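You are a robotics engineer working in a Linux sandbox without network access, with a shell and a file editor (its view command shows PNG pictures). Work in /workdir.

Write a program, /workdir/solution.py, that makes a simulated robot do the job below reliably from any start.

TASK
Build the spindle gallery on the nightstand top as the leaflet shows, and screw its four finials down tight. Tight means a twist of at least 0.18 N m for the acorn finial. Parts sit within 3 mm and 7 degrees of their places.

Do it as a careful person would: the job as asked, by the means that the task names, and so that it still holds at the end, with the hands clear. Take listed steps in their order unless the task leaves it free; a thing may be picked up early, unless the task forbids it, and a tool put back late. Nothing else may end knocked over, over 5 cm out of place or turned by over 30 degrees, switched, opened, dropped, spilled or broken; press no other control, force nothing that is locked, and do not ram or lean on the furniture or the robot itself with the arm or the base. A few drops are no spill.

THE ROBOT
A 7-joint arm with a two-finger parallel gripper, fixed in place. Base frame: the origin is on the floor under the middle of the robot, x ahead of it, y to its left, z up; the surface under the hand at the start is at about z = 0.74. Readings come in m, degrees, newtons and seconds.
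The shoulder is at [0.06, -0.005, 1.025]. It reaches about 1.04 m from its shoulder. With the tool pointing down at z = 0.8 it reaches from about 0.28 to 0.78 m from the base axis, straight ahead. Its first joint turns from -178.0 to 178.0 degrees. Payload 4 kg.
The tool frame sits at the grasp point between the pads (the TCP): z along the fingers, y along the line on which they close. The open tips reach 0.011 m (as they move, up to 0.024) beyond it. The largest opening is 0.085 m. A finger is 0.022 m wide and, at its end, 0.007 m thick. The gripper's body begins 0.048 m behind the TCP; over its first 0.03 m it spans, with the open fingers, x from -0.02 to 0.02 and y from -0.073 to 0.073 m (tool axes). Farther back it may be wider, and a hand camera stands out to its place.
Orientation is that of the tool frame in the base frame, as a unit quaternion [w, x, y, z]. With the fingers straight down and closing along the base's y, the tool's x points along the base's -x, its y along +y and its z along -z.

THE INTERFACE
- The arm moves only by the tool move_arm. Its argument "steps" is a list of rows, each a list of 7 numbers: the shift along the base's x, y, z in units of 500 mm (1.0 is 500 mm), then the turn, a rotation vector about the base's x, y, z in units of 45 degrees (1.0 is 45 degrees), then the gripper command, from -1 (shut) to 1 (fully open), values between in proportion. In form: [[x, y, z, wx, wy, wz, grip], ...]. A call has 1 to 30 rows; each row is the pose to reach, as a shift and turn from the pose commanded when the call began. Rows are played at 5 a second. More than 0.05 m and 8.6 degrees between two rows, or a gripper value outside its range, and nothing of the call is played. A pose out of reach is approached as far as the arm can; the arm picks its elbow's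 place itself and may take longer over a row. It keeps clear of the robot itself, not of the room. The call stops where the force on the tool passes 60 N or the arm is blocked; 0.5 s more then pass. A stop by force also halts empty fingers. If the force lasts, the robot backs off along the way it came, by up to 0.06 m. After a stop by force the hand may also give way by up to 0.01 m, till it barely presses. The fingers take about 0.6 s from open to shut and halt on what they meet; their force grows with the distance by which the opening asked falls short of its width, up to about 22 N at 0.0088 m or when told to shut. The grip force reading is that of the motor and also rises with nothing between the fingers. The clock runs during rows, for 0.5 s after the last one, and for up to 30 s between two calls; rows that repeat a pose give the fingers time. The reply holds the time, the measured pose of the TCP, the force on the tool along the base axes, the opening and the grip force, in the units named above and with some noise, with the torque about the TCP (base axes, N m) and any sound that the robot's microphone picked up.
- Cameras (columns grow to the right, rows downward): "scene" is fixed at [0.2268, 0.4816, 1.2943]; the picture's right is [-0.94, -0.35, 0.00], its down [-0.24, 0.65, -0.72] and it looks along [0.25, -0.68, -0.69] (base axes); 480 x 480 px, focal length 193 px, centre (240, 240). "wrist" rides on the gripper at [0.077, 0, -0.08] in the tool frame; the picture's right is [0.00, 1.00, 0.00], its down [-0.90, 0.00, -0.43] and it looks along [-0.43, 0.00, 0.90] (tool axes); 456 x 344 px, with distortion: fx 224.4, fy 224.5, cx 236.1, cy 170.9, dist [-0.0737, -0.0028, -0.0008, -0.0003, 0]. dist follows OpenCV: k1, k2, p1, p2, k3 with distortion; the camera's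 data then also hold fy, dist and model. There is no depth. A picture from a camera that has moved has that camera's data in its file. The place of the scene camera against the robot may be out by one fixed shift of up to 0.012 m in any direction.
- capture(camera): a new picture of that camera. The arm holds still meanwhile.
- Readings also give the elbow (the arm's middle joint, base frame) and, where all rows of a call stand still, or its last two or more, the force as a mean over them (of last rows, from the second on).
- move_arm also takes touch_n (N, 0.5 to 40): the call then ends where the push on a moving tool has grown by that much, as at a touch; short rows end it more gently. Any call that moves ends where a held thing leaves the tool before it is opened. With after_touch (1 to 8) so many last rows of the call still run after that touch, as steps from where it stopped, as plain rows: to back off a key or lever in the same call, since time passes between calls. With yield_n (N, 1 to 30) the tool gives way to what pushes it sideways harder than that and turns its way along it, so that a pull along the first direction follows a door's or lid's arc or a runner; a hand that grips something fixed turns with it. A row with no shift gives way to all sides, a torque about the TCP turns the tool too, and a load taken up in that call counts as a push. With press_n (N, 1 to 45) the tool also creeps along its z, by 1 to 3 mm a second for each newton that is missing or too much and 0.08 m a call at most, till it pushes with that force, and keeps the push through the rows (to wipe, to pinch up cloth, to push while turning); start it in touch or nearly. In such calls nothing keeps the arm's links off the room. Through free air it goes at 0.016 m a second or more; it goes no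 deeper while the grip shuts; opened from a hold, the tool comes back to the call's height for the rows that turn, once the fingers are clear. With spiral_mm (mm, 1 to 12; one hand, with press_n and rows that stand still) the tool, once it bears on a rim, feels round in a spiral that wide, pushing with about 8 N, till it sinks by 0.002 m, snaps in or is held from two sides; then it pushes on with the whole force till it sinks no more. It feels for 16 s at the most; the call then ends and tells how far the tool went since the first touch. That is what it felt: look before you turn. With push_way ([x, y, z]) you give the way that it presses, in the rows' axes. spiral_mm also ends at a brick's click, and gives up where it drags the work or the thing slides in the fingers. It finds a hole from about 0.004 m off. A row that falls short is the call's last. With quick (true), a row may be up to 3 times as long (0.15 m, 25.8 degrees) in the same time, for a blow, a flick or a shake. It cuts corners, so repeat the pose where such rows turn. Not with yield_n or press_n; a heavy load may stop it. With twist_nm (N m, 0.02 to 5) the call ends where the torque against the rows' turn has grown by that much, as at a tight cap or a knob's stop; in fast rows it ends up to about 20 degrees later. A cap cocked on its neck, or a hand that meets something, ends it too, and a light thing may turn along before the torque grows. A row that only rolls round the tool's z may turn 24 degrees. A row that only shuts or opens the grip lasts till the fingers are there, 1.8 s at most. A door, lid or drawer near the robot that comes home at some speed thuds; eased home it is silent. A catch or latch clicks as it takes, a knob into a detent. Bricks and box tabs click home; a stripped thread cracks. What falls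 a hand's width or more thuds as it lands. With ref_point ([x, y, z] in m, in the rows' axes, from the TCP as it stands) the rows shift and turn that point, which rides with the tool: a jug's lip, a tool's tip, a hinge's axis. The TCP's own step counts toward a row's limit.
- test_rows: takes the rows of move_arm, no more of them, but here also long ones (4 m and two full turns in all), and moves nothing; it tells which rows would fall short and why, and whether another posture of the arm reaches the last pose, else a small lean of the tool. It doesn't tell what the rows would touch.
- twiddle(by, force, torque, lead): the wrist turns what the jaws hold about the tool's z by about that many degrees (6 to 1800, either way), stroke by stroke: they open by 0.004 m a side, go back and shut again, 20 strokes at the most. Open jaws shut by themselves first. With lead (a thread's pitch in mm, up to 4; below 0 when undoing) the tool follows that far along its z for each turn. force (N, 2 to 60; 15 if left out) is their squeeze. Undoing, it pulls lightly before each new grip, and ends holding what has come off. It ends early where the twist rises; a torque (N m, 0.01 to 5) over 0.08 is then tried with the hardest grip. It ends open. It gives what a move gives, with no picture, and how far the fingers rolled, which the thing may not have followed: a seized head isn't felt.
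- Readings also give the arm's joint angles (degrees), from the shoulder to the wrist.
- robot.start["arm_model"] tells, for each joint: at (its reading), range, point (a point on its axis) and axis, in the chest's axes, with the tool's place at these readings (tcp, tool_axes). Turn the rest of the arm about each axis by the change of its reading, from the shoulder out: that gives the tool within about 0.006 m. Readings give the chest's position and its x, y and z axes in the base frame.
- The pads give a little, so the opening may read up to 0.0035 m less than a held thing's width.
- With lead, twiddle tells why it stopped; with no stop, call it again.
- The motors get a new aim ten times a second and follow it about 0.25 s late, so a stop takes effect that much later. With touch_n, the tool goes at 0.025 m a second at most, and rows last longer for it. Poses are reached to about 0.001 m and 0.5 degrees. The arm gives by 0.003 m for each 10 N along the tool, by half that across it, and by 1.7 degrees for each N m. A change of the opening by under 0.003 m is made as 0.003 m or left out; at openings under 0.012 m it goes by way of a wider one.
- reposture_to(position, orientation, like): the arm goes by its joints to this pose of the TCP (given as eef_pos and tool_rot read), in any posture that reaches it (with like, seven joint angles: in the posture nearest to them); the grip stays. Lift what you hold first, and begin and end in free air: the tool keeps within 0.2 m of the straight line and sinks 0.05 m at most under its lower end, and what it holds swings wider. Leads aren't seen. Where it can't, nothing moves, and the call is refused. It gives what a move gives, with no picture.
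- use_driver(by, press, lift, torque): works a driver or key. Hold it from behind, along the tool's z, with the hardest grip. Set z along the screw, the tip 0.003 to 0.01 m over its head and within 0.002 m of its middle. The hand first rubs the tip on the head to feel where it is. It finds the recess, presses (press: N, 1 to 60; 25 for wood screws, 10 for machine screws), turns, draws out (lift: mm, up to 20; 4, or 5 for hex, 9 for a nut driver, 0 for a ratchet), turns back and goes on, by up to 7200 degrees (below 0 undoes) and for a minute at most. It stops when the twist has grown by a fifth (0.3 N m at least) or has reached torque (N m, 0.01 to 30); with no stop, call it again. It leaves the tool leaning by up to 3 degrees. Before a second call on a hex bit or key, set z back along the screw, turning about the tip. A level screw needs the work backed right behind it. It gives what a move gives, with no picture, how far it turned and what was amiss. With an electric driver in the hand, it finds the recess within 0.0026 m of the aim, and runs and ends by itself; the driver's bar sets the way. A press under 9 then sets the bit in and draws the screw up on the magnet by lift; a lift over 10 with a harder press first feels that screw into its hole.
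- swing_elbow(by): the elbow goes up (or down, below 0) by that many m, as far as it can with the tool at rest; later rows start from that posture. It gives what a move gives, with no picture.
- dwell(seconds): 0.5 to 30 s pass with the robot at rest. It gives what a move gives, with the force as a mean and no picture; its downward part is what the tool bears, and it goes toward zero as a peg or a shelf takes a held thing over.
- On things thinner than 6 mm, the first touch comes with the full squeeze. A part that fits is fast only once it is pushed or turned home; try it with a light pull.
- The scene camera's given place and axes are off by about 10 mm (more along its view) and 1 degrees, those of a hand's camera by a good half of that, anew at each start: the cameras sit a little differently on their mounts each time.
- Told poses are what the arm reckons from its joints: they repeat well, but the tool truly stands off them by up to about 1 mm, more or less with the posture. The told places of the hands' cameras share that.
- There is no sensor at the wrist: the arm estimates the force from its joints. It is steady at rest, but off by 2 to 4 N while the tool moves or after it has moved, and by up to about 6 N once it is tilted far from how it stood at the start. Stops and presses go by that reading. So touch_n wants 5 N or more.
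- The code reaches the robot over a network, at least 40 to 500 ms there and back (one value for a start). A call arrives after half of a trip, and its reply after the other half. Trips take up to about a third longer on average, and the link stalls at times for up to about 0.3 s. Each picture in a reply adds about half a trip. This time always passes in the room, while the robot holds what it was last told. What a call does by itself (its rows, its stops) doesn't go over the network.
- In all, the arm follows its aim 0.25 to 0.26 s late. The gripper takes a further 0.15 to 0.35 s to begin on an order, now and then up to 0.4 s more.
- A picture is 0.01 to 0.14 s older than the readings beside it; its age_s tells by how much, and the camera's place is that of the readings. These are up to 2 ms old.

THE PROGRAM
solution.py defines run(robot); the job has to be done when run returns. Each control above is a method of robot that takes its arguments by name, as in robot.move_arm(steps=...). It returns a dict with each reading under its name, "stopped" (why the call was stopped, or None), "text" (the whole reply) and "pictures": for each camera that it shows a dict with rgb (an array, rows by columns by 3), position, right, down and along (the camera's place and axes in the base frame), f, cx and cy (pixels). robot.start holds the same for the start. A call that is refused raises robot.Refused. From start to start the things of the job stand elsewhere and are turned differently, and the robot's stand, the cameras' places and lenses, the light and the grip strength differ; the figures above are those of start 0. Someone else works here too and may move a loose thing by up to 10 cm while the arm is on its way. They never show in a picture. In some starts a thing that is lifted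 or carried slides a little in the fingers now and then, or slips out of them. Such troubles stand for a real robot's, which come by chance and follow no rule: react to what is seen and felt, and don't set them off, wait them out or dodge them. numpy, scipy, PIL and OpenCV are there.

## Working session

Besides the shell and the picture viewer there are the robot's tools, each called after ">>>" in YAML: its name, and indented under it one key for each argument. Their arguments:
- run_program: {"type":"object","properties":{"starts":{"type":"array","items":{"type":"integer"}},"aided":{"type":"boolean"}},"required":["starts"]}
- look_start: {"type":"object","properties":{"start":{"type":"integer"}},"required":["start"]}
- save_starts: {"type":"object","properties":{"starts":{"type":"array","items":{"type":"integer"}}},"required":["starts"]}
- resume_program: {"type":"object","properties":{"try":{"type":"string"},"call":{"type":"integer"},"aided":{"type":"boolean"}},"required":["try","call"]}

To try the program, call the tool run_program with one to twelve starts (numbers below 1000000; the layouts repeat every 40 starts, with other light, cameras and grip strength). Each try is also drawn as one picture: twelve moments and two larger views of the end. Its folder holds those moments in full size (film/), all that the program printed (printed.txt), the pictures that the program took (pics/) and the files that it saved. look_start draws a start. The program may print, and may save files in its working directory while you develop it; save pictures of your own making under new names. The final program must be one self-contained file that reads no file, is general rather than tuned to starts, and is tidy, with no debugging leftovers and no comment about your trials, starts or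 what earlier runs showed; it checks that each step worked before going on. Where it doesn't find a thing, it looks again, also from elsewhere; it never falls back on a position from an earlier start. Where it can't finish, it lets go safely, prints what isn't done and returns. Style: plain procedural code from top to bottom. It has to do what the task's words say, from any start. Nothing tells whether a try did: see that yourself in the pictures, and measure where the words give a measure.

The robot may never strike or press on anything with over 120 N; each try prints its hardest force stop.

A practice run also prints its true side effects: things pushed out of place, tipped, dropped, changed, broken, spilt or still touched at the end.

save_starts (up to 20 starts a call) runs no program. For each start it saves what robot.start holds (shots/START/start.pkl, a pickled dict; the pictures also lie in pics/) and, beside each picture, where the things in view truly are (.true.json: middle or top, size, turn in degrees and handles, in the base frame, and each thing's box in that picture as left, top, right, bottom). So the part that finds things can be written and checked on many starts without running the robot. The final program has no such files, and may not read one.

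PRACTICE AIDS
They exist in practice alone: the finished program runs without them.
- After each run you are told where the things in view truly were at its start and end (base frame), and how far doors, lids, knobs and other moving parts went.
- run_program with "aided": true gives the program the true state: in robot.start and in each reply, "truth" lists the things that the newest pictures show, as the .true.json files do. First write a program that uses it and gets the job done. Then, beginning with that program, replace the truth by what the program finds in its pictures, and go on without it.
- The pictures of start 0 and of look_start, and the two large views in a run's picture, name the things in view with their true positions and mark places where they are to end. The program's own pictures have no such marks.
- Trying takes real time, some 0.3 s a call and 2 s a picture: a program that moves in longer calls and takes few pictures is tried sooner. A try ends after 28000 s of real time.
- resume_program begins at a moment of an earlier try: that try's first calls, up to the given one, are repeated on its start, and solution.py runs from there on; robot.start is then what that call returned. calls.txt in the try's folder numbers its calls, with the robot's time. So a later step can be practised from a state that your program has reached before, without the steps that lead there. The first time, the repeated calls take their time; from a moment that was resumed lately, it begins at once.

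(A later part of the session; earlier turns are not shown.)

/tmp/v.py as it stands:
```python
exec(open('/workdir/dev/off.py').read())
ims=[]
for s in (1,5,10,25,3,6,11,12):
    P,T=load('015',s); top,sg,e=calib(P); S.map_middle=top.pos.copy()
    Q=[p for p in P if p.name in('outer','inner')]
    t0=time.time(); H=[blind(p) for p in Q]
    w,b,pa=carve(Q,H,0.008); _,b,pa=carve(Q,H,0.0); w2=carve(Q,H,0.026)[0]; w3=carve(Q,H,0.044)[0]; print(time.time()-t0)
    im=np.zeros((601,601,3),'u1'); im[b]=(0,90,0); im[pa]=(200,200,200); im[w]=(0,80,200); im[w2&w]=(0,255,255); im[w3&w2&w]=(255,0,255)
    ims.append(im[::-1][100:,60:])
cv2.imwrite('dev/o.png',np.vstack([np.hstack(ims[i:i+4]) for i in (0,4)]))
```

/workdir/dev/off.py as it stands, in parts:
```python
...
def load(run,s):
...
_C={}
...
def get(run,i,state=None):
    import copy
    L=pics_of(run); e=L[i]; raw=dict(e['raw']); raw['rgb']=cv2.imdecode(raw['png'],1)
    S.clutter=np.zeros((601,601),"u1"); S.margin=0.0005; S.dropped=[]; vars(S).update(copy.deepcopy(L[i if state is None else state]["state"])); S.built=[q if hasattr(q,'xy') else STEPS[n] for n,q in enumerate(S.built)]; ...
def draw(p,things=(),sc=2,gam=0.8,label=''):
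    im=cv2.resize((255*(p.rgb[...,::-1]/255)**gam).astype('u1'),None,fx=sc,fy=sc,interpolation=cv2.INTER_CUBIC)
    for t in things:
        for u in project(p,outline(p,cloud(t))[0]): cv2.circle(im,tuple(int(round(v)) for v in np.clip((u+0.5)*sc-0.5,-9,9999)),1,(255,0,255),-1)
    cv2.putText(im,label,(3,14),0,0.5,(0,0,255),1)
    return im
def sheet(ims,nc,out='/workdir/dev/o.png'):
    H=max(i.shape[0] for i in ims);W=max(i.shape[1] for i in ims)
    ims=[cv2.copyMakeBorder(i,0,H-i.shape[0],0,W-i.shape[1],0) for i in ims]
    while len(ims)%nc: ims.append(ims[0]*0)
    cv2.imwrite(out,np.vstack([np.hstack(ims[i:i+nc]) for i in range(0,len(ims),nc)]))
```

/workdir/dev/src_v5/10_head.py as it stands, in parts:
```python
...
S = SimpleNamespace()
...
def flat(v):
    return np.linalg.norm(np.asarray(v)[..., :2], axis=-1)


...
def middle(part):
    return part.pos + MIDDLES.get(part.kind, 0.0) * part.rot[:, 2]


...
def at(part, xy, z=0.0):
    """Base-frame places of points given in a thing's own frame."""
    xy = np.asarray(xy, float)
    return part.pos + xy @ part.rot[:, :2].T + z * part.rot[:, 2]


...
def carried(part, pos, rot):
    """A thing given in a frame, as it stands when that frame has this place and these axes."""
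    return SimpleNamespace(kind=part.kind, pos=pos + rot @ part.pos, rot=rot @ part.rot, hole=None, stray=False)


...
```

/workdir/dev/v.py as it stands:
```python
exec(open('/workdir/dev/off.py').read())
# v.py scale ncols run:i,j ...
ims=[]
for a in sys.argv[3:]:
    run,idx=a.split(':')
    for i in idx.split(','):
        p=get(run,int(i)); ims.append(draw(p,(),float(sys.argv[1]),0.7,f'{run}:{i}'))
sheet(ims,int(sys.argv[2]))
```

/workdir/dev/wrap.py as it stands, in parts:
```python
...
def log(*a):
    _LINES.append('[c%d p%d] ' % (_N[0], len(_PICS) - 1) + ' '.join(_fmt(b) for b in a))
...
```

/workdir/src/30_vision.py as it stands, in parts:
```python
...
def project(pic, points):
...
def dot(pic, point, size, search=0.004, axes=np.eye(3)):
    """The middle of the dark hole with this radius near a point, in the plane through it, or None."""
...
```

View /workdir/dev/o.png

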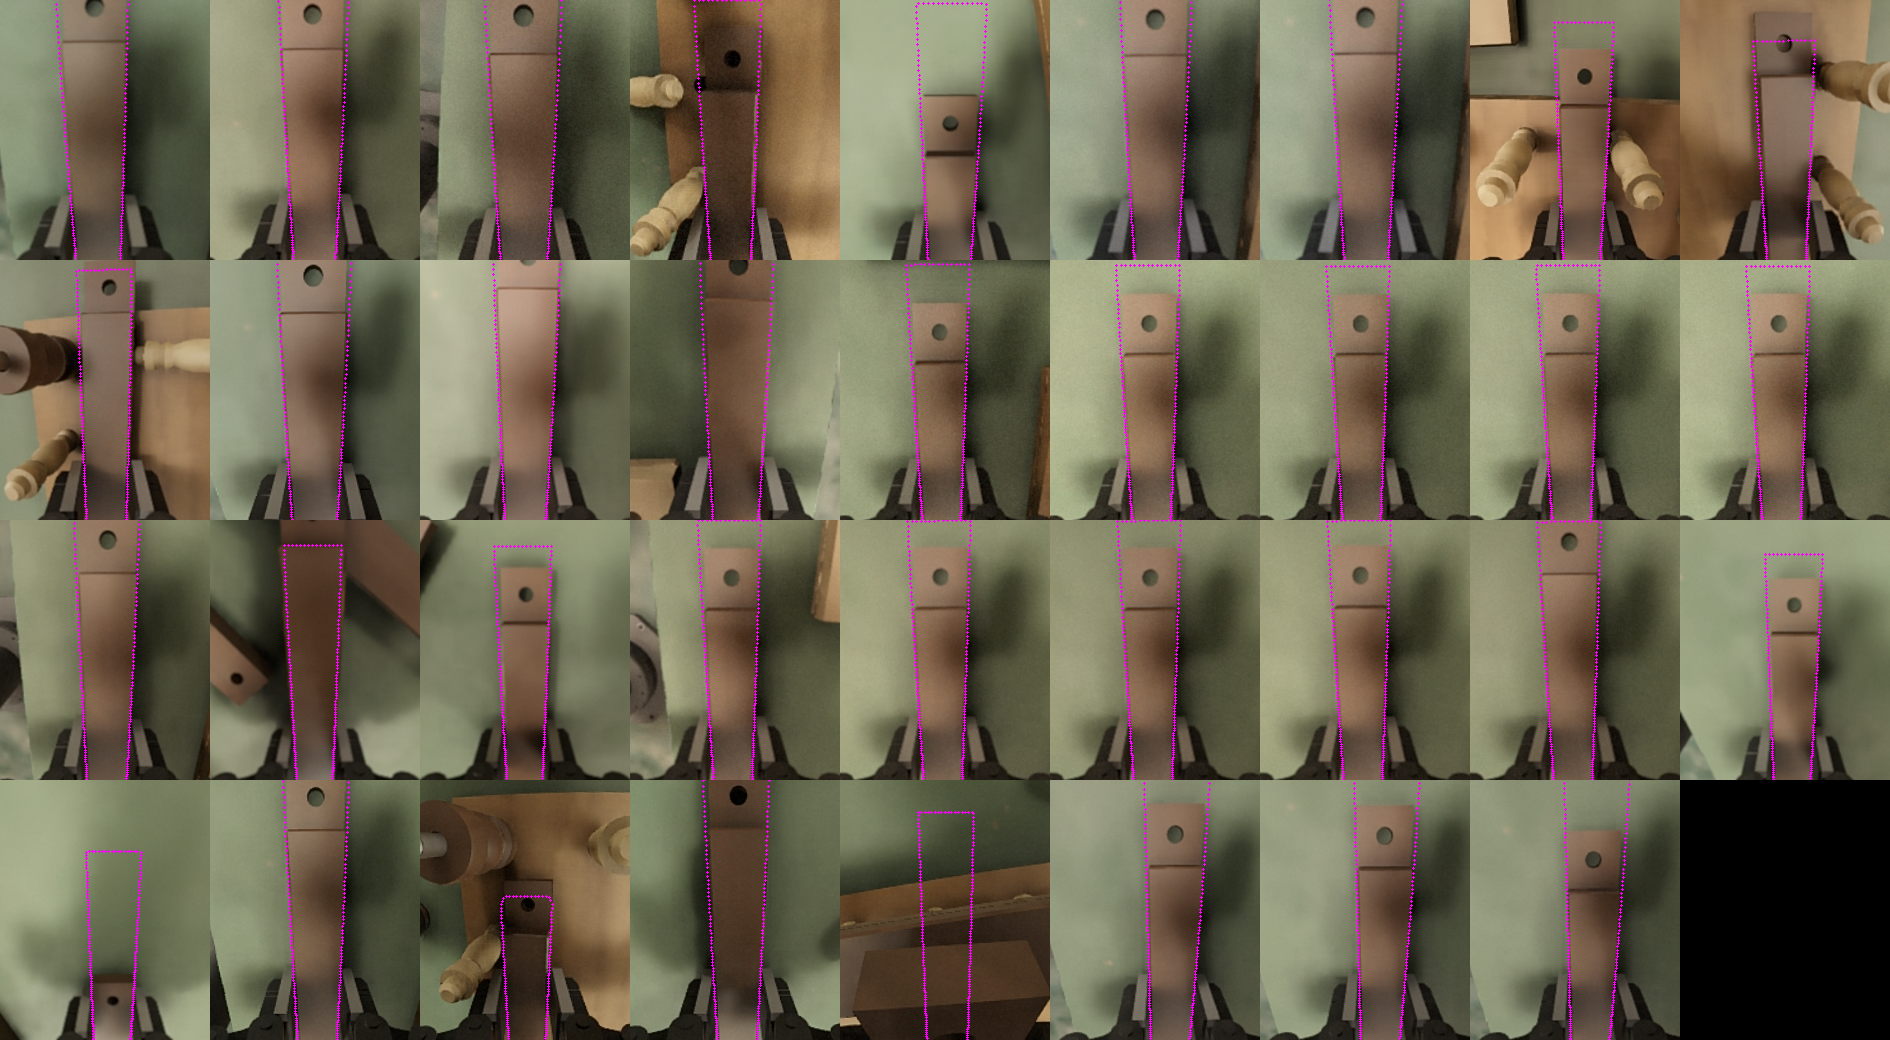

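```bash
cd /workdir && cat > dev/t53.py <<'E'
exec(open('/workdir/dev/off.py').read())
cases=pickle.load(open('/workdir/dev/railcases.pkl','rb'))
errs=[]
for run,i,none,e in cases:
    _C['x']=[e]; pic=get('x',0)
    part=carried(S.held,pic.tool_pos,pic.tool_rot); toward=np.sign(S.held.rot[0,0])
    hole={"long rail": at(part, (toward * 0.135, 0), 0.008),"short rail": at(part, (toward * 0.072, 0), 0.016)}[part.kind]
    found=next((f for s in (0,0.006,-0.006,0.012,-0.012,0.018,-0.018) for f in [dot(pic,hole+s*part.rot[:,0],0.0033,0.004,part.rot)] if f is not None),None)
    tr=[t for t in pic.truth or [] if t['name']==part.kind and flat(middle(part)-t['centre'])<0.1]
    t=tr and min(tr,key=lambda t:flat(middle(part)-t['centre']))
    te=None if not t else (np.array(t['centre'])-middle(part))@pic.tool_rot*1000
    if none: print(run,i,part.kind,'stray' if S.taken.stray else '',None if found is None else (found-hole)@pic.tool_rot*1000,'true',te,t and t['tilt'],project(pic,hole),S.held.pos[0])
    else: errs.append(project(pic,hole)[1])
print(np.percentile(errs,[0,5,50,100]))
E
python3 dev/t53.py
```

```text
030_start41 59 long rail  None true None [] [222.95   9.84] -0.05017954351355444
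030_start58 58 long rail  None true None [] [233.45  17.02] -0.049965410423216415
030_start9 58 long rail  None true None [] [233.12  17.25] -0.049785151343443884
031_start18 147 long rail stray [-6.84  1.54 -0.  ] true [-5.95  0.69  0.03] 2 [228.27  38.89] -0.04993616261381315
031_start20 120 long rail  None true [-29.54  -0.24  -0.52] 0 [240.45  43.51] -0.049966202527386885
031_start3 107 long rail  None true [ 0.66 -0.02 -0.02] 0 [235.53  22.96] -0.050827744268799276
031_start3 119 long rail  None true [ 0.17  0.08 -0.01] 0 [235.53  20.56] -0.050208417147464095
031_start38 115 long rail stray [-8.4   0.67  0.  ] true [-8.76 -0.88  0.1 ] 0 [242.88  54.94] -0.049949859832688
033_start23 229 long rail stray [10.78  0.03  0.  ] true [10.98 -1.81 -0.01] 2 [234.17  72.34] -0.06523396929080329
034_start23 186 long rail stray [6.64 1.95 0.93] true [ 6.75  1.73 -0.19] 3 [234.3   43.46] -0.05333166644581754
047_start44 59 long rail  None true None [] [234.09  20.07] -0.050351175667548216
048_start102 203 long rail stray None true [10.36 -1.23  0.1 ] 0 [236.46  28.39] -0.049859877200945354
048_start104 158 long rail  None true [1.52 0.37 0.4 ] 0 [236.12   9.29] -0.050083780904922326
048_start105 144 long rail stray [-11.63   0.     0.  ] true [-11.06   0.74   0.13] 0 [228.54  40.67] -0.04947147037324694
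048_start105 163 long rail stray [-7.85 -0.07  0.  ] true [-7.58  1.46  0.01] 0 [228.49  41.77] -0.04994500019811981
048_start105 179 long rail stray [-7.92  0.54 -0.  ] true [-7.61  0.71 -0.22] 0 [228.57  42.22] -0.05002193810877174
048_start105 195 long rail stray [-7.92  0.35  0.  ] true [-7.59  0.55 -0.36] 0 [228.51  41.49] -0.04981695621457118
048_start105 211 long rail stray [-7.78 -0.23  0.  ] true [-7.54  1.55 -0.16] 0 [228.51  42.15] -0.05006349681619588
048_start110 131 long rail stray [5.7  0.35 0.  ] true [7.07 0.16 0.3 ] 0 [236.33  36.15] -0.04980432449980068
048_start112 153 long rail stray None true [21.44 -0.64 -9.01] 4 [232.65  56.67] -0.04973063793399947
048_start112 172 long rail stray [-6.9   1.13 -0.  ] true [-7.18  0.03 -0.35] 0 [232.67  57.29] -0.04996714480270705
048_start113 110 long rail stray [-7.7   0.47 -0.  ] true [-7.51  1.1   0.11] 0 [229.57  36.63] -0.04944005325755551
048_start113 129 long rail stray [-7.06  0.05 -0.  ] true [-6.83  1.04  0.21] 0 [229.57  37.36] -0.04971610820996653
048_start113 145 long rail stray [-7.39 -0.08 -0.  ] true [-6.73  1.59 -0.08] 0 [229.57  37.25] -0.04967951967674728
048_start113 161 long rail stray [-6.51  0.03 -0.  ] true [-6.35  1.24  0.14] 0 [229.55  37.23] -0.04970998235177069
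048_start113 177 long rail stray [ 5.96 -0.25 -0.  ] true [ 6.38  0.84 -0.17] 0 [229.57  38.06] -0.049994166112815375
048_start95 169 long rail stray [-8.17  0.45 -0.  ] true [-8.81 -1.07 -0.16] 0 [242.93  65.02] -0.049868400404749
048_start95 179 short rail  None true [-62.29   1.92   0.24] 0 [243.11  99.66] -0.0003571281692181811
048_start96 208 long rail  None true [1.54 1.   0.19] 0 [235.64  20.61] -0.050174280694109605
048_start96 225 long rail stray [ 8.99  0.62 -0.  ] true [ 9.67  1.72 -0.55] 1 [236.16 142.54] -0.10028285587035567
048_start96 231 long rail  None true [ 2.4  -0.13  0.18] 0 [235.64  19.81] -0.049979002757561834
048_start96 281 short rail stray None true [-18.38   0.63 -42.08] 29 [235.79  60.78] -0.0027477708749976495
048_start97 212 long rail stray [-7.87  0.31 -0.  ] true [-8.81 -1.08 -0.24] 0 [254.44  31.68] -0.05017492421377441
048_start97 231 long rail stray [-8.65  0.16  0.  ] true [-9.55  0.26 -0.42] 0 [254.46  31.18] -0.05000934532748544
048_start97 234 long rail  [-17.69  -0.2   -0.  ] true [-18.85   0.2   -0.09] 0 [254.41  31.26] -0.05000878927975063
[ 23.12  29.65  65.49 176.05]
```

```bash
cd /workdir && grep -E "^\[c(12[0-9][0-9]|13[0-3][0-9]|1[5-9][0-9][0-9]) " runs/048_start113/log.txt | grep -E "truth|survey|found|TROUBLE|STEP|gripped|height|twiddle" | cut -c1-130 | head -50; python3 dev/v.py 1.5 3 048_start113:230,253,254,255,274,275
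```

```text
[c1203 p226] gripped finial 0.0297 0 0 0.04 0.0256 [ 0.31 -0.14  0.13] [ 0.46 66.92  0.77 -1.44 -0.    0.  ] 2446.2
[c1223 p228] twiddle 900 0.25 [332.78 647.84 853.64] None 890.0 6
[c1224 p228] twiddle 900 0.25 [332.98 647.64 851.34] None 900.0 6
[c1225 p228] twiddle 500 0.25 [332.68 647.64 850.54] the twist at the wrist rose to the torque asked for 330.0 4
[c1231 p228] height -0.758 stopped in row 17: TOUCH (-1.2 0.5 1.8)
[c1232 p228] STEP finial (0.135 0.072) 0 2669.9
[c1238 p229] gripped finial 0.0196 260 0 0.04 0.0252 [0.04 0.   0.36] [ 0.67 35.48  0.77  0.   -0.    0.  ] 2680.5
[c1243 p230] TROUBLE in put_in a finial slipped out of the fingers
[c1247 p230] height -5.32 None (-0.9 -0.3 6.5)
[c1248 p230] TROUBLE a finial is not in its place 
[c1248 p230] STEP finial (0.135 0.072) 1 2699.4
[c1268 p240] survey {'post': 0, 'spindle': 0, 'long rail': 0, 'short rail': 0, 'finial': 1}
[c1301 p256] survey {'post': 0, 'spindle': 0, 'long rail': 0, 'short rail': 0, 'finial': 1}
[c1334 p272] survey {'post': 0, 'spindle': 0, 'long rail': 0, 'short rail': 0, 'finial': 1}
[c1505 p306] gripped finial 0.0469 0 0 0.04 0.0252 [ 0.3  -0.25  0.25] [ 0.44 60.16  0.77 -0.16 -0.    0.  ] 3123.9
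[c1580 p308] twiddle 900 0.25 [534.18 464.65 870.79] the grip shut on nothing 110.0 2
[c1581 p308] twiddle 900 0.25 [534.18 464.65 870.79] the jaws are shut, and hold nothing 0 0
[c1582 p308] twiddle 500 0.25 [534.18 464.65 870.79] the jaws are shut, and hold nothing 0 0
[c1587 p308] height -8 None (-0.4 -0.5 1.7)
[c1588 p308] TROUBLE a finial is not in its place 
[c1588 p308] STEP finial (0.135 0.072) 3 3266.3
[c1608 p318] found finial [569.18 430.86 753.01] 0.608 lying stray
[c1608 p318] found finial [661.68 537.16 753.01] 0.604 lying stray
[c1608 p318] survey {'post': 0, 'spindle': 0, 'long rail': 0, 'short rail': 0, 'finial': 0}
[c1615 p319] gripped finial 0.112 10 0 0.04 0.0256 [ 0.11 -0.28  0.07] [ 0.78 29.05  0.77  0.31 15.    0.  ] 3317.3
[c1629 p321] gripped finial 0.0729 0 0 0.04 0.0256 [ 0.08 -0.36 -0.34] [ 0.64 28.39  0.77  0.97 -0.    0.  ] 3342.2
[c1641 p323] twiddle 900 0.25 [530.46 463.83 852.57] None 840.0 6
[c1642 p323] twiddle 900 0.25 [530.46 463.83 849.37] None 900.0 6
[c1643 p323] twiddle 500 0.25 [530.86 463.83 847.67] the twist at the wrist rose to the torque asked for 441.0 5
[c1648 p323] height -0.724 stopped in row 14: TOUCH (-0.4 -1.5 3.1)
[c1649 p323] STEP finial (-0.135 -0.072) 0 3559.1
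[c1667 p326] gripped finial 0.00439 0 0 0.04 0.0264 [-0.07  0.15  0.31] [ 0.66 39.35  0.77 43.1  35.    0.  ] 3610.7
[c1689 p329] gripped finial 0.0538 0 0 0.04 0.0248 [ 0.37 -0.42 -0.93] [   0.63   32.01    0.76 -133.38   -0.      0.  ] 3680.8
[c1710 p332] gripped finial 0.0941 0 0 0.04 0.0252 [ 0.04 -0.34 -0.72] [   0.62   30.64    0.77 -100.1   -40.      0.  ] 3738.1
[c1724 p333] gripped finial 0.0497 300 0 0.04 0.0248 [-0.18 -0.28 -0.47] [ 0.62 31.94  0.77 -1.4  -0.    0.  ] 3768.3
[c1738 p335] twiddle 900 0.25 [233.74 542.14 854.98] None 900.0 6
[c1739 p335] twiddle 900 0.25 [233.04 541.84 852.48] None 880.0 6
[c1740 p335] twiddle 500 0.25 [233.14 542.84 851.58] the twist at the wrist rose to the torque asked for 394.0 5
[c1745 p335] height -0.314 stopped in row 14: TOUCH (-1 -0.1 3.2)
[c1746 p335] STEP finial (0.135 -0.072) 0 3979.7
[c1758 p341] TROUBLE no grip suits a finial 
[c1758 p341] STEP finial (0.135 -0.072) 1 4001.7
[c1779 p351] found finial [661.68 537.16 753.01] 0.61 lying stray
[c1779 p351] survey {'post': 0, 'spindle': 0, 'long rail': 0, 'short rail': 0, 'finial': 0}
[c1791 p357] TROUBLE no grip suits a finial 
[c1791 p357] STEP finial (0.135 -0.072) 2 4061.8
[c1812 p367] found finial [661.68 537.16 753.01] 0.598 lying stray
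[c1812 p367] survey {'post': 0, 'spindle': 0, 'long rail': 0, 'short rail': 0, 'finial': 0}
[c1824 p373] TROUBLE no grip suits a finial 
[c1824 p373] STEP finial (0.135 -0.072) 3 4120.9
```

View /workdir/dev/o.png

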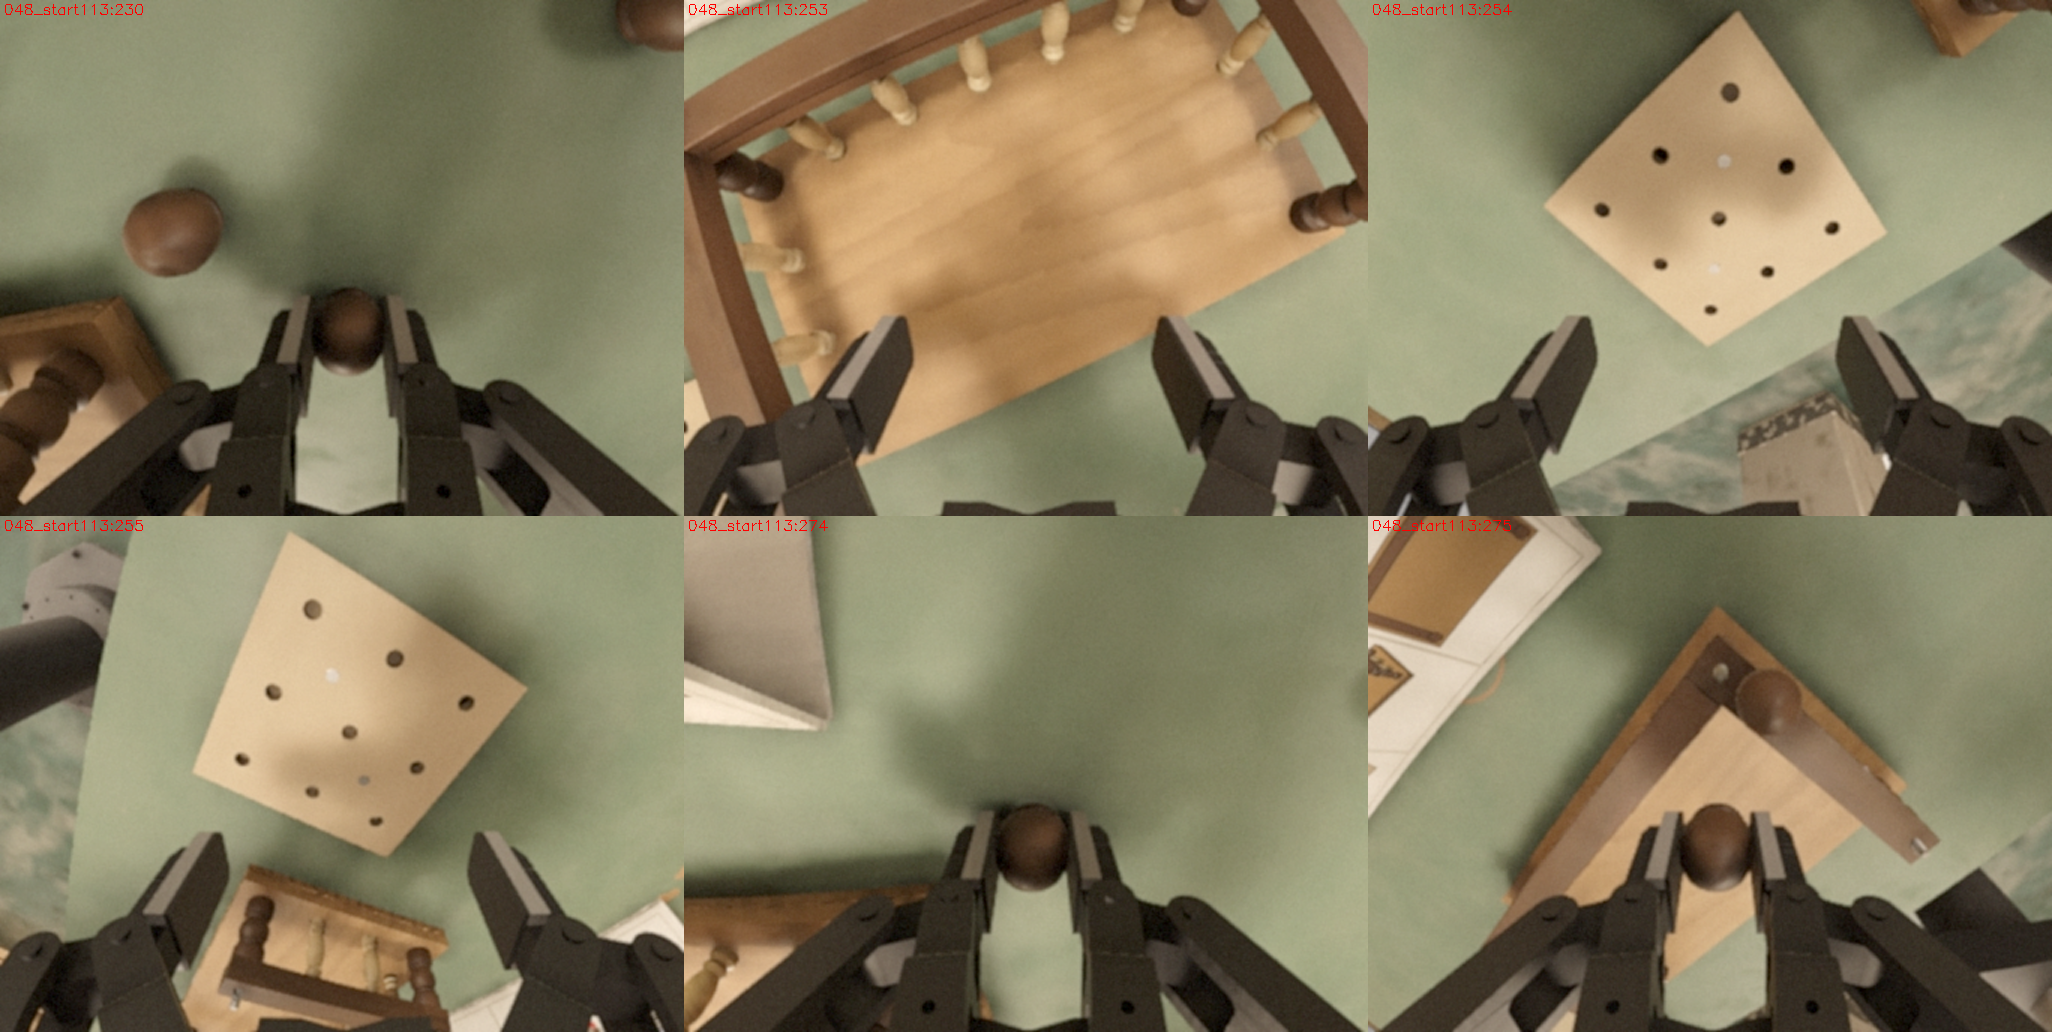

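```bash
cd /workdir && awk '/INJECT spindle/{f=1} f' runs/048_start99/log.txt | grep -vE "leaflet|survey|STOP|sight|probe|height|in hand" | cut -c1-150 | head -42; echo; grep -B3 "TROUBLE a post is not where" runs/048_start110/log.txt | cut -c1-130; grep -B3 "TROUBLE a finial is not where" runs/048_start105/log.txt | cut -c1-130
```

```text
[c310 p77] INJECT spindle 4
[c310 p77] LOST spindle [169.6  602.79 924.4 ] 0 577.2
[c310 p77] TROUBLE in put_in a spindle slipped out of the fingers
[c310 p77] TROUBLE a spindle slipped out of the fingers 
[c310 p77] STEP spindle (-0.09 0.072) 1 577.2
[c311 p77] SOUND (heard: thud, thud, thud)
[c313 p77] straighten 0.064 0.03 [ 0.59 84.37  0.8   5.63 -0.    0.  ] [-0.41 -0.29 -0.02] 0.0169
[c317 p77] straighten 0.064 0.03 [  0.59  84.37   0.8  -84.37  -0.     0.  ] [ 0.19 -0.49 -0.32] 0.0177
[c342 p87] truth spindle [-153.  708.    7.] -152.0 90
[c342 p87] truth spindle [-183.  412.    7.] -50 90
[c342 p87] truth spindle [ 98. 636. 765.] 33 90
[c376 p103] found spindle [ 99.77 635.77 764.52] 0.507 lying stray
[c376 p103] truth spindle [-153.  708.    7.] -152.0 90
[c376 p103] truth spindle [-183.  412.    7.] -50 90
[c376 p103] truth spindle [ 98. 636. 765.] 33 90
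[c382 p104] gripped spindle 0.0104 40 0 0.027 0 [ 0.08  0.16 -0.16] [ 0.62 87.6   0.81 -2.6  -0.    0.  ] 718.3
[c384 p104] TROUBLE the grip missed a spindle 
[c384 p104] STEP spindle (-0.09 0.072) 2 721.6
[c387 p104] straighten 0.064 0.03 [ 0.62 87.6   0.8   2.4  -0.    0.  ] [ 0.08 -0.14  0.24] 0.0169
[c391 p104] straighten 0.064 0.03 [  0.62  87.6    0.8  -87.6   -0.     0.  ] [-0.42  0.46 -0.16] 0.0177
[c416 p114] truth spindle [-153.  708.    7.] -152.0 90
[c416 p114] truth spindle [-183.  412.    7.] -50 90
[c416 p114] truth spindle [ 98. 636. 765.] 33 90
[c450 p130] found spindle [ 99.77 635.77 764.52] 0.504 lying stray
[c450 p130] truth spindle [-153.  708.    7.] -152.0 90
[c450 p130] truth spindle [-183.  412.    7.] -50 90
[c450 p130] truth spindle [ 98. 636. 765.] 33 90
[c484 p146] found spindle [ 99.47 636.07 764.52] 0.536 lying stray
[c484 p146] found spindle [357.47 903.47 746.52] 0.286 lying stray
[c484 p146] truth spindle [-153.  708.    7.] -152.0 90
[c484 p146] truth spindle [-183.  412.    7.] -50 90
[c484 p146] truth spindle [ 98. 636. 765.] 33 90
[c493 p147] gripped spindle 0.0112 40 0 0.027 0.0127 [0.05 0.2  0.28] [ 0.62 81.75  0.81  3.24 -0.    0.  ] 928.4
[c508 p149] STEP spindle (-0.045 0.072) 0 958.2
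[c514 p150] gripped spindle 0.0111 50 0 0.027 0 [ 0.15  0.32 -0.08] [ 0.65 90.56  0.81  4.44 -0.    0.  ] 968.0
[c516 p150] TROUBLE the grip missed a spindle 
[c516 p150] STEP spindle (-0.045 0.072) 1 971.3
[c519 p150] straighten 0.064 0.03 [ 0.65 90.56  0.8  -0.56 -0.    0.  ] [-0.35 -0.58 -0.08] 0.0169
[c523 p150] straighten 0.064 0.03 [ 0.65 90.56  0.8  89.44 -0.    0.  ] [ 0.35  0.22 -0.48] 0.0172
[c548 p160] truth spindle [-153.  708.    7.] -152.0 90
[c548 p160] truth spindle [-183.  412.    7.] -50 90
[c548 p160] truth spindle [ 98. 636. 765.] 33 90

[c38 p17] survey {'post': 0, 'spindle': 0, 'long rail': 0, 'short rail': 0, 'finial': 0}
[c38 p17] STEP post (-0.135 0.072) 0 64.3
[c40 p18] sight post 0.531 0.542 [-1.48 -0.44] 0
[c40 p18] TROUBLE a post is not where it was 
--
[c61 p28] found post [318.94 -82.61 765.03] 0.562  
[c61 p28] survey {'post': 0, 'spindle': 0, 'long rail': 0, 'short rail': 0, 'finial': 0}
[c63 p29] sight post 0.571 0.545 [-1.21  0.04] 0
[c63 p29] TROUBLE a post is not where it was 
[c1689 p326] survey {'post': 0, 'spindle': 0, 'long rail': 0, 'short rail': 0, 'finial': 0}
[c1695 p329] inspect finial [697.16 134.37 752.01] 96.8 0.657  3
[c1697 p330] sight finial 0.558 0.49 [0.63 0.18] 0
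[c1697 p330] TROUBLE a finial is not where it was 
--
[c1723 p343] inspect finial [697.16 134.37 752.01] 96.8 0.658  3
[c1723 p343] truth finial [698. 134. 755.] -138.0 0
[c1725 p344] sight finial 0.535 0.452 [0.83 0.07] 0
[c1725 p344] TROUBLE a finial is not where it was 
```

```bash
cd /workdir && for k in post finial "long rail" "short rail" rack top; do cat runs/04[78]*/log.txt runs/030*/log.txt | grep -E "sight $k " | sed "s/.*sight $k //" | awk '{print $1}' | sort -n | awk -v k="$k" '{a[NR]=$1}END{printf "%s n=%d:",k,NR; for(i=1;i<=14;i++) printf " %s",a[i]; print " | med " a[int(NR/2)]}'; done; cat > dev/t51.py <<'E'
exec(open('/workdir/dev/off.py').read())
ims=[]
for r,i,k in (('048_start110',18,'post'),('048_start105',330,'finial')):
    p=get(r,i); ims.append(draw(p,[q for q in S.loose if q.kind==k],2,label=str(i)))
sheet(ims,2)
E
python3 dev/t51.py
```

```text
post n=135: 0.531 0.571 0.612 0.667 0.771 0.814 0.816 0.872 0.9 0.902 0.92 0.925 0.925 0.93 | med 0.967
finial n=130: 0.535 0.558 0.605 0.628 0.85 0.854 0.857 0.857 0.865 0.872 0.878 0.889 0.892 0.892 | med 0.949
long rail n=74: 0.628 0.633 0.679 0.706 0.726 0.736 0.75 0.803 0.806 0.806 0.806 0.808 0.809 0.81 | med 0.858
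short rail n=247: 0.548 0.55 0.581 0.607 0.626 0.626 0.639 0.647 0.653 0.658 0.658 0.662 0.662 0.662 | med 0.934
rack n=304: 0.661 0.745 0.754 0.757 0.765 0.77 0.77 0.779 0.783 0.791 0.795 0.799 0.799 0.799 | med 0.981
top n=582: 0 0 0.764 0.797 0.808 0.808 0.844 0.851 0.851 0.864 0.869 0.873 0.885 0.891 | med 1
```

View /workdir/dev/o.png

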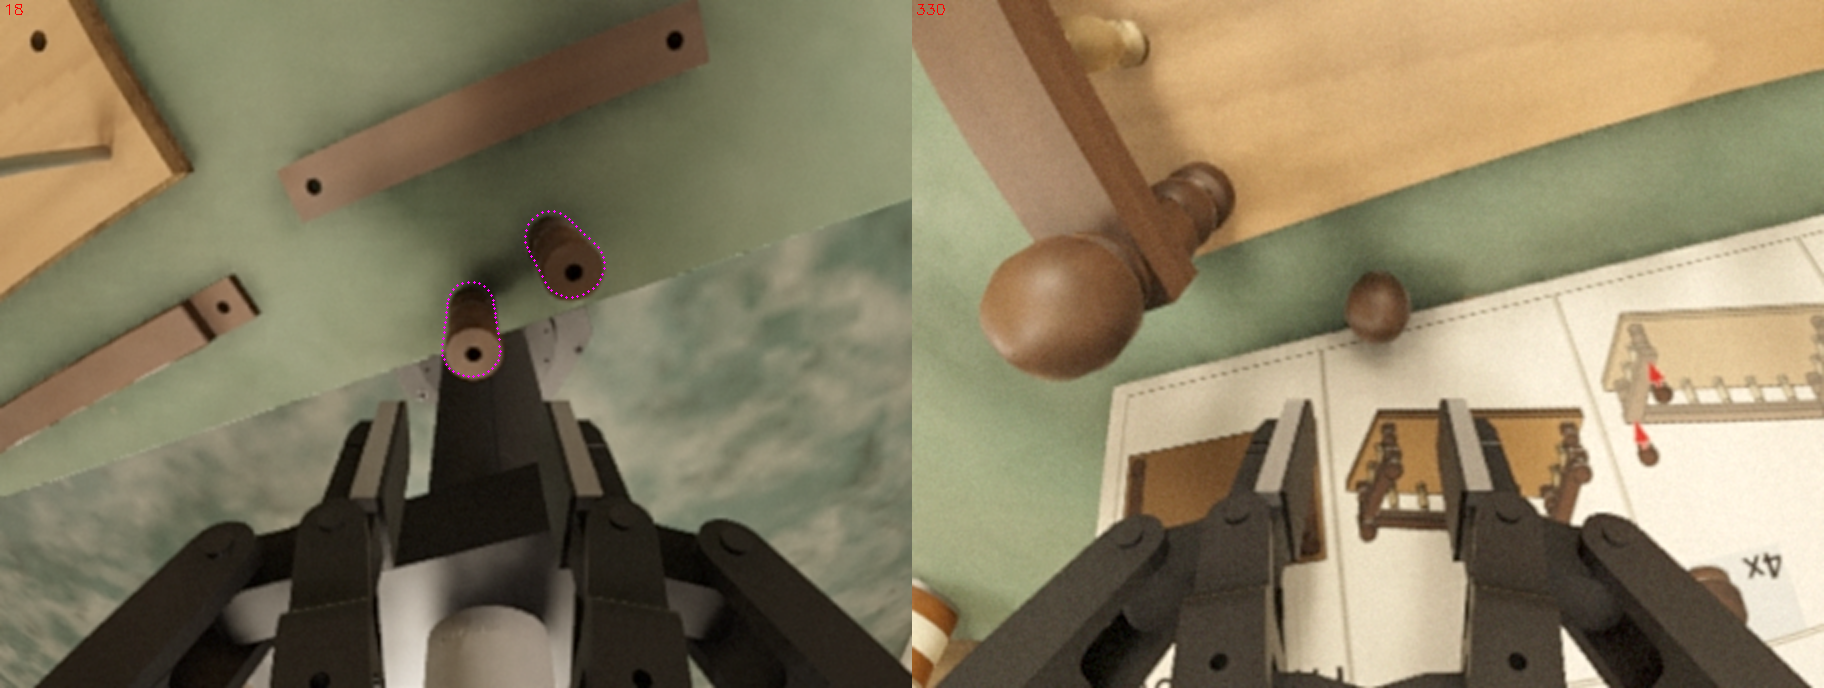

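```bash
cd /workdir && python3 - <<'E'
import glob,re
out=[]
for f in sorted(glob.glob('runs/04[678]*/log.txt')+glob.glob('runs/03[0134]*/log.txt')):
    kind=None; seq=[]
    for l in open(f):
        m=re.search(r'STEP (long rail|short rail|post|spindle|finial)',l)
        if m or ' END ' in l:
            if seq and kind in('long rail','short rail'): out.append((f.split('/')[1],kind,seq))
            kind=m and m.group(1); seq=[]
        m=re.search(r'seated \[\s*(\S+)\s+(\S+)\s+([-\d.]+)',l)
        if m: seq.append(float(m.group(3)))
        m=re.search(r'height (\S+)',l)
        if m and seq: seq.append('h'+m.group(1))
print(len(out))
for o in out:
    s=[x for x in o[2] if not isinstance(x,str)]; h=[float(x[1:]) for x in o[2] if isinstance(x,str)]
    if len(s)>1 or s[-1]>1.5 or any(abs(x)>1.5 for x in h): print(o)
E
```

```text
82
('033_start18', 'long rail', [6.77, 6.57, 6.57, 6.57, 'h7.54', 'h7.44', 7.43, 7.43, 7.53, 7.53, 'h7.64', 'h7.44', 7.64, 7.64, 7.84, 7.84, 'h7.34', 'h7.54', 7.84, 7.54, 7.54, 7.74])
('033_start21', 'long rail', [5.71, 5.61, 5.71, 5.61, 'h6.84', 'h6.94', 6.94, 6.94, 7.24, 7.04, 'h6.94', 'h6.84', 6.84, 6.94, 7.14, 6.94, 'h7.14', 'h6.94', 7.13, 7.13, 7.13, 7.03])
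('033_start31', 'short rail', [6.45, 6.65, 6.55, 6.55, 'h6.61', 'h7.21', 7.45, 7.25, 7.45, 7.35, 'h6.85', 'h7.55', 7.53, 7.83, 7.33, 7.53, 'h6.53', 'h7.33', 7.53, 7.33, 7.43, 7.33])
('034_start31', 'short rail', [1.6, 'h0.399', 'h0.199'])
('034_start38', 'short rail', [3.58, 3.68, -0.32, 'h0.681', 'h0.581'])
('047_start43', 'short rail', [2.99, 2.89, 2.79, 2.89, 'h0.653', 'h0.453'])
('047_start45', 'short rail', [5.06, 4.96, 4.76, 4.76, 'h0.503', 'h0.703'])
('047_start47', 'short rail', [1.73, 'h0.935', 'h0.935'])
('048_start110', 'short rail', [3.48, 3.68, -1.02, 'h0.483', 'h0.483'])
('048_start95', 'short rail', [-0.51, 'h-8.07', 'h-7.77'])
('048_start95', 'short rail', [0.76, 'h1.93', 'h1.63'])
('048_start97', 'long rail', [10.26, 10.36, 10.16, 10.26, 'h24.2', 'h6.82'])
('048_start97', 'long rail', [0.29, 'h0.805', 'h2.01'])
('048_start97', 'short rail', [4.1, -0.5, 'h1.1', 'h1.5'])
```

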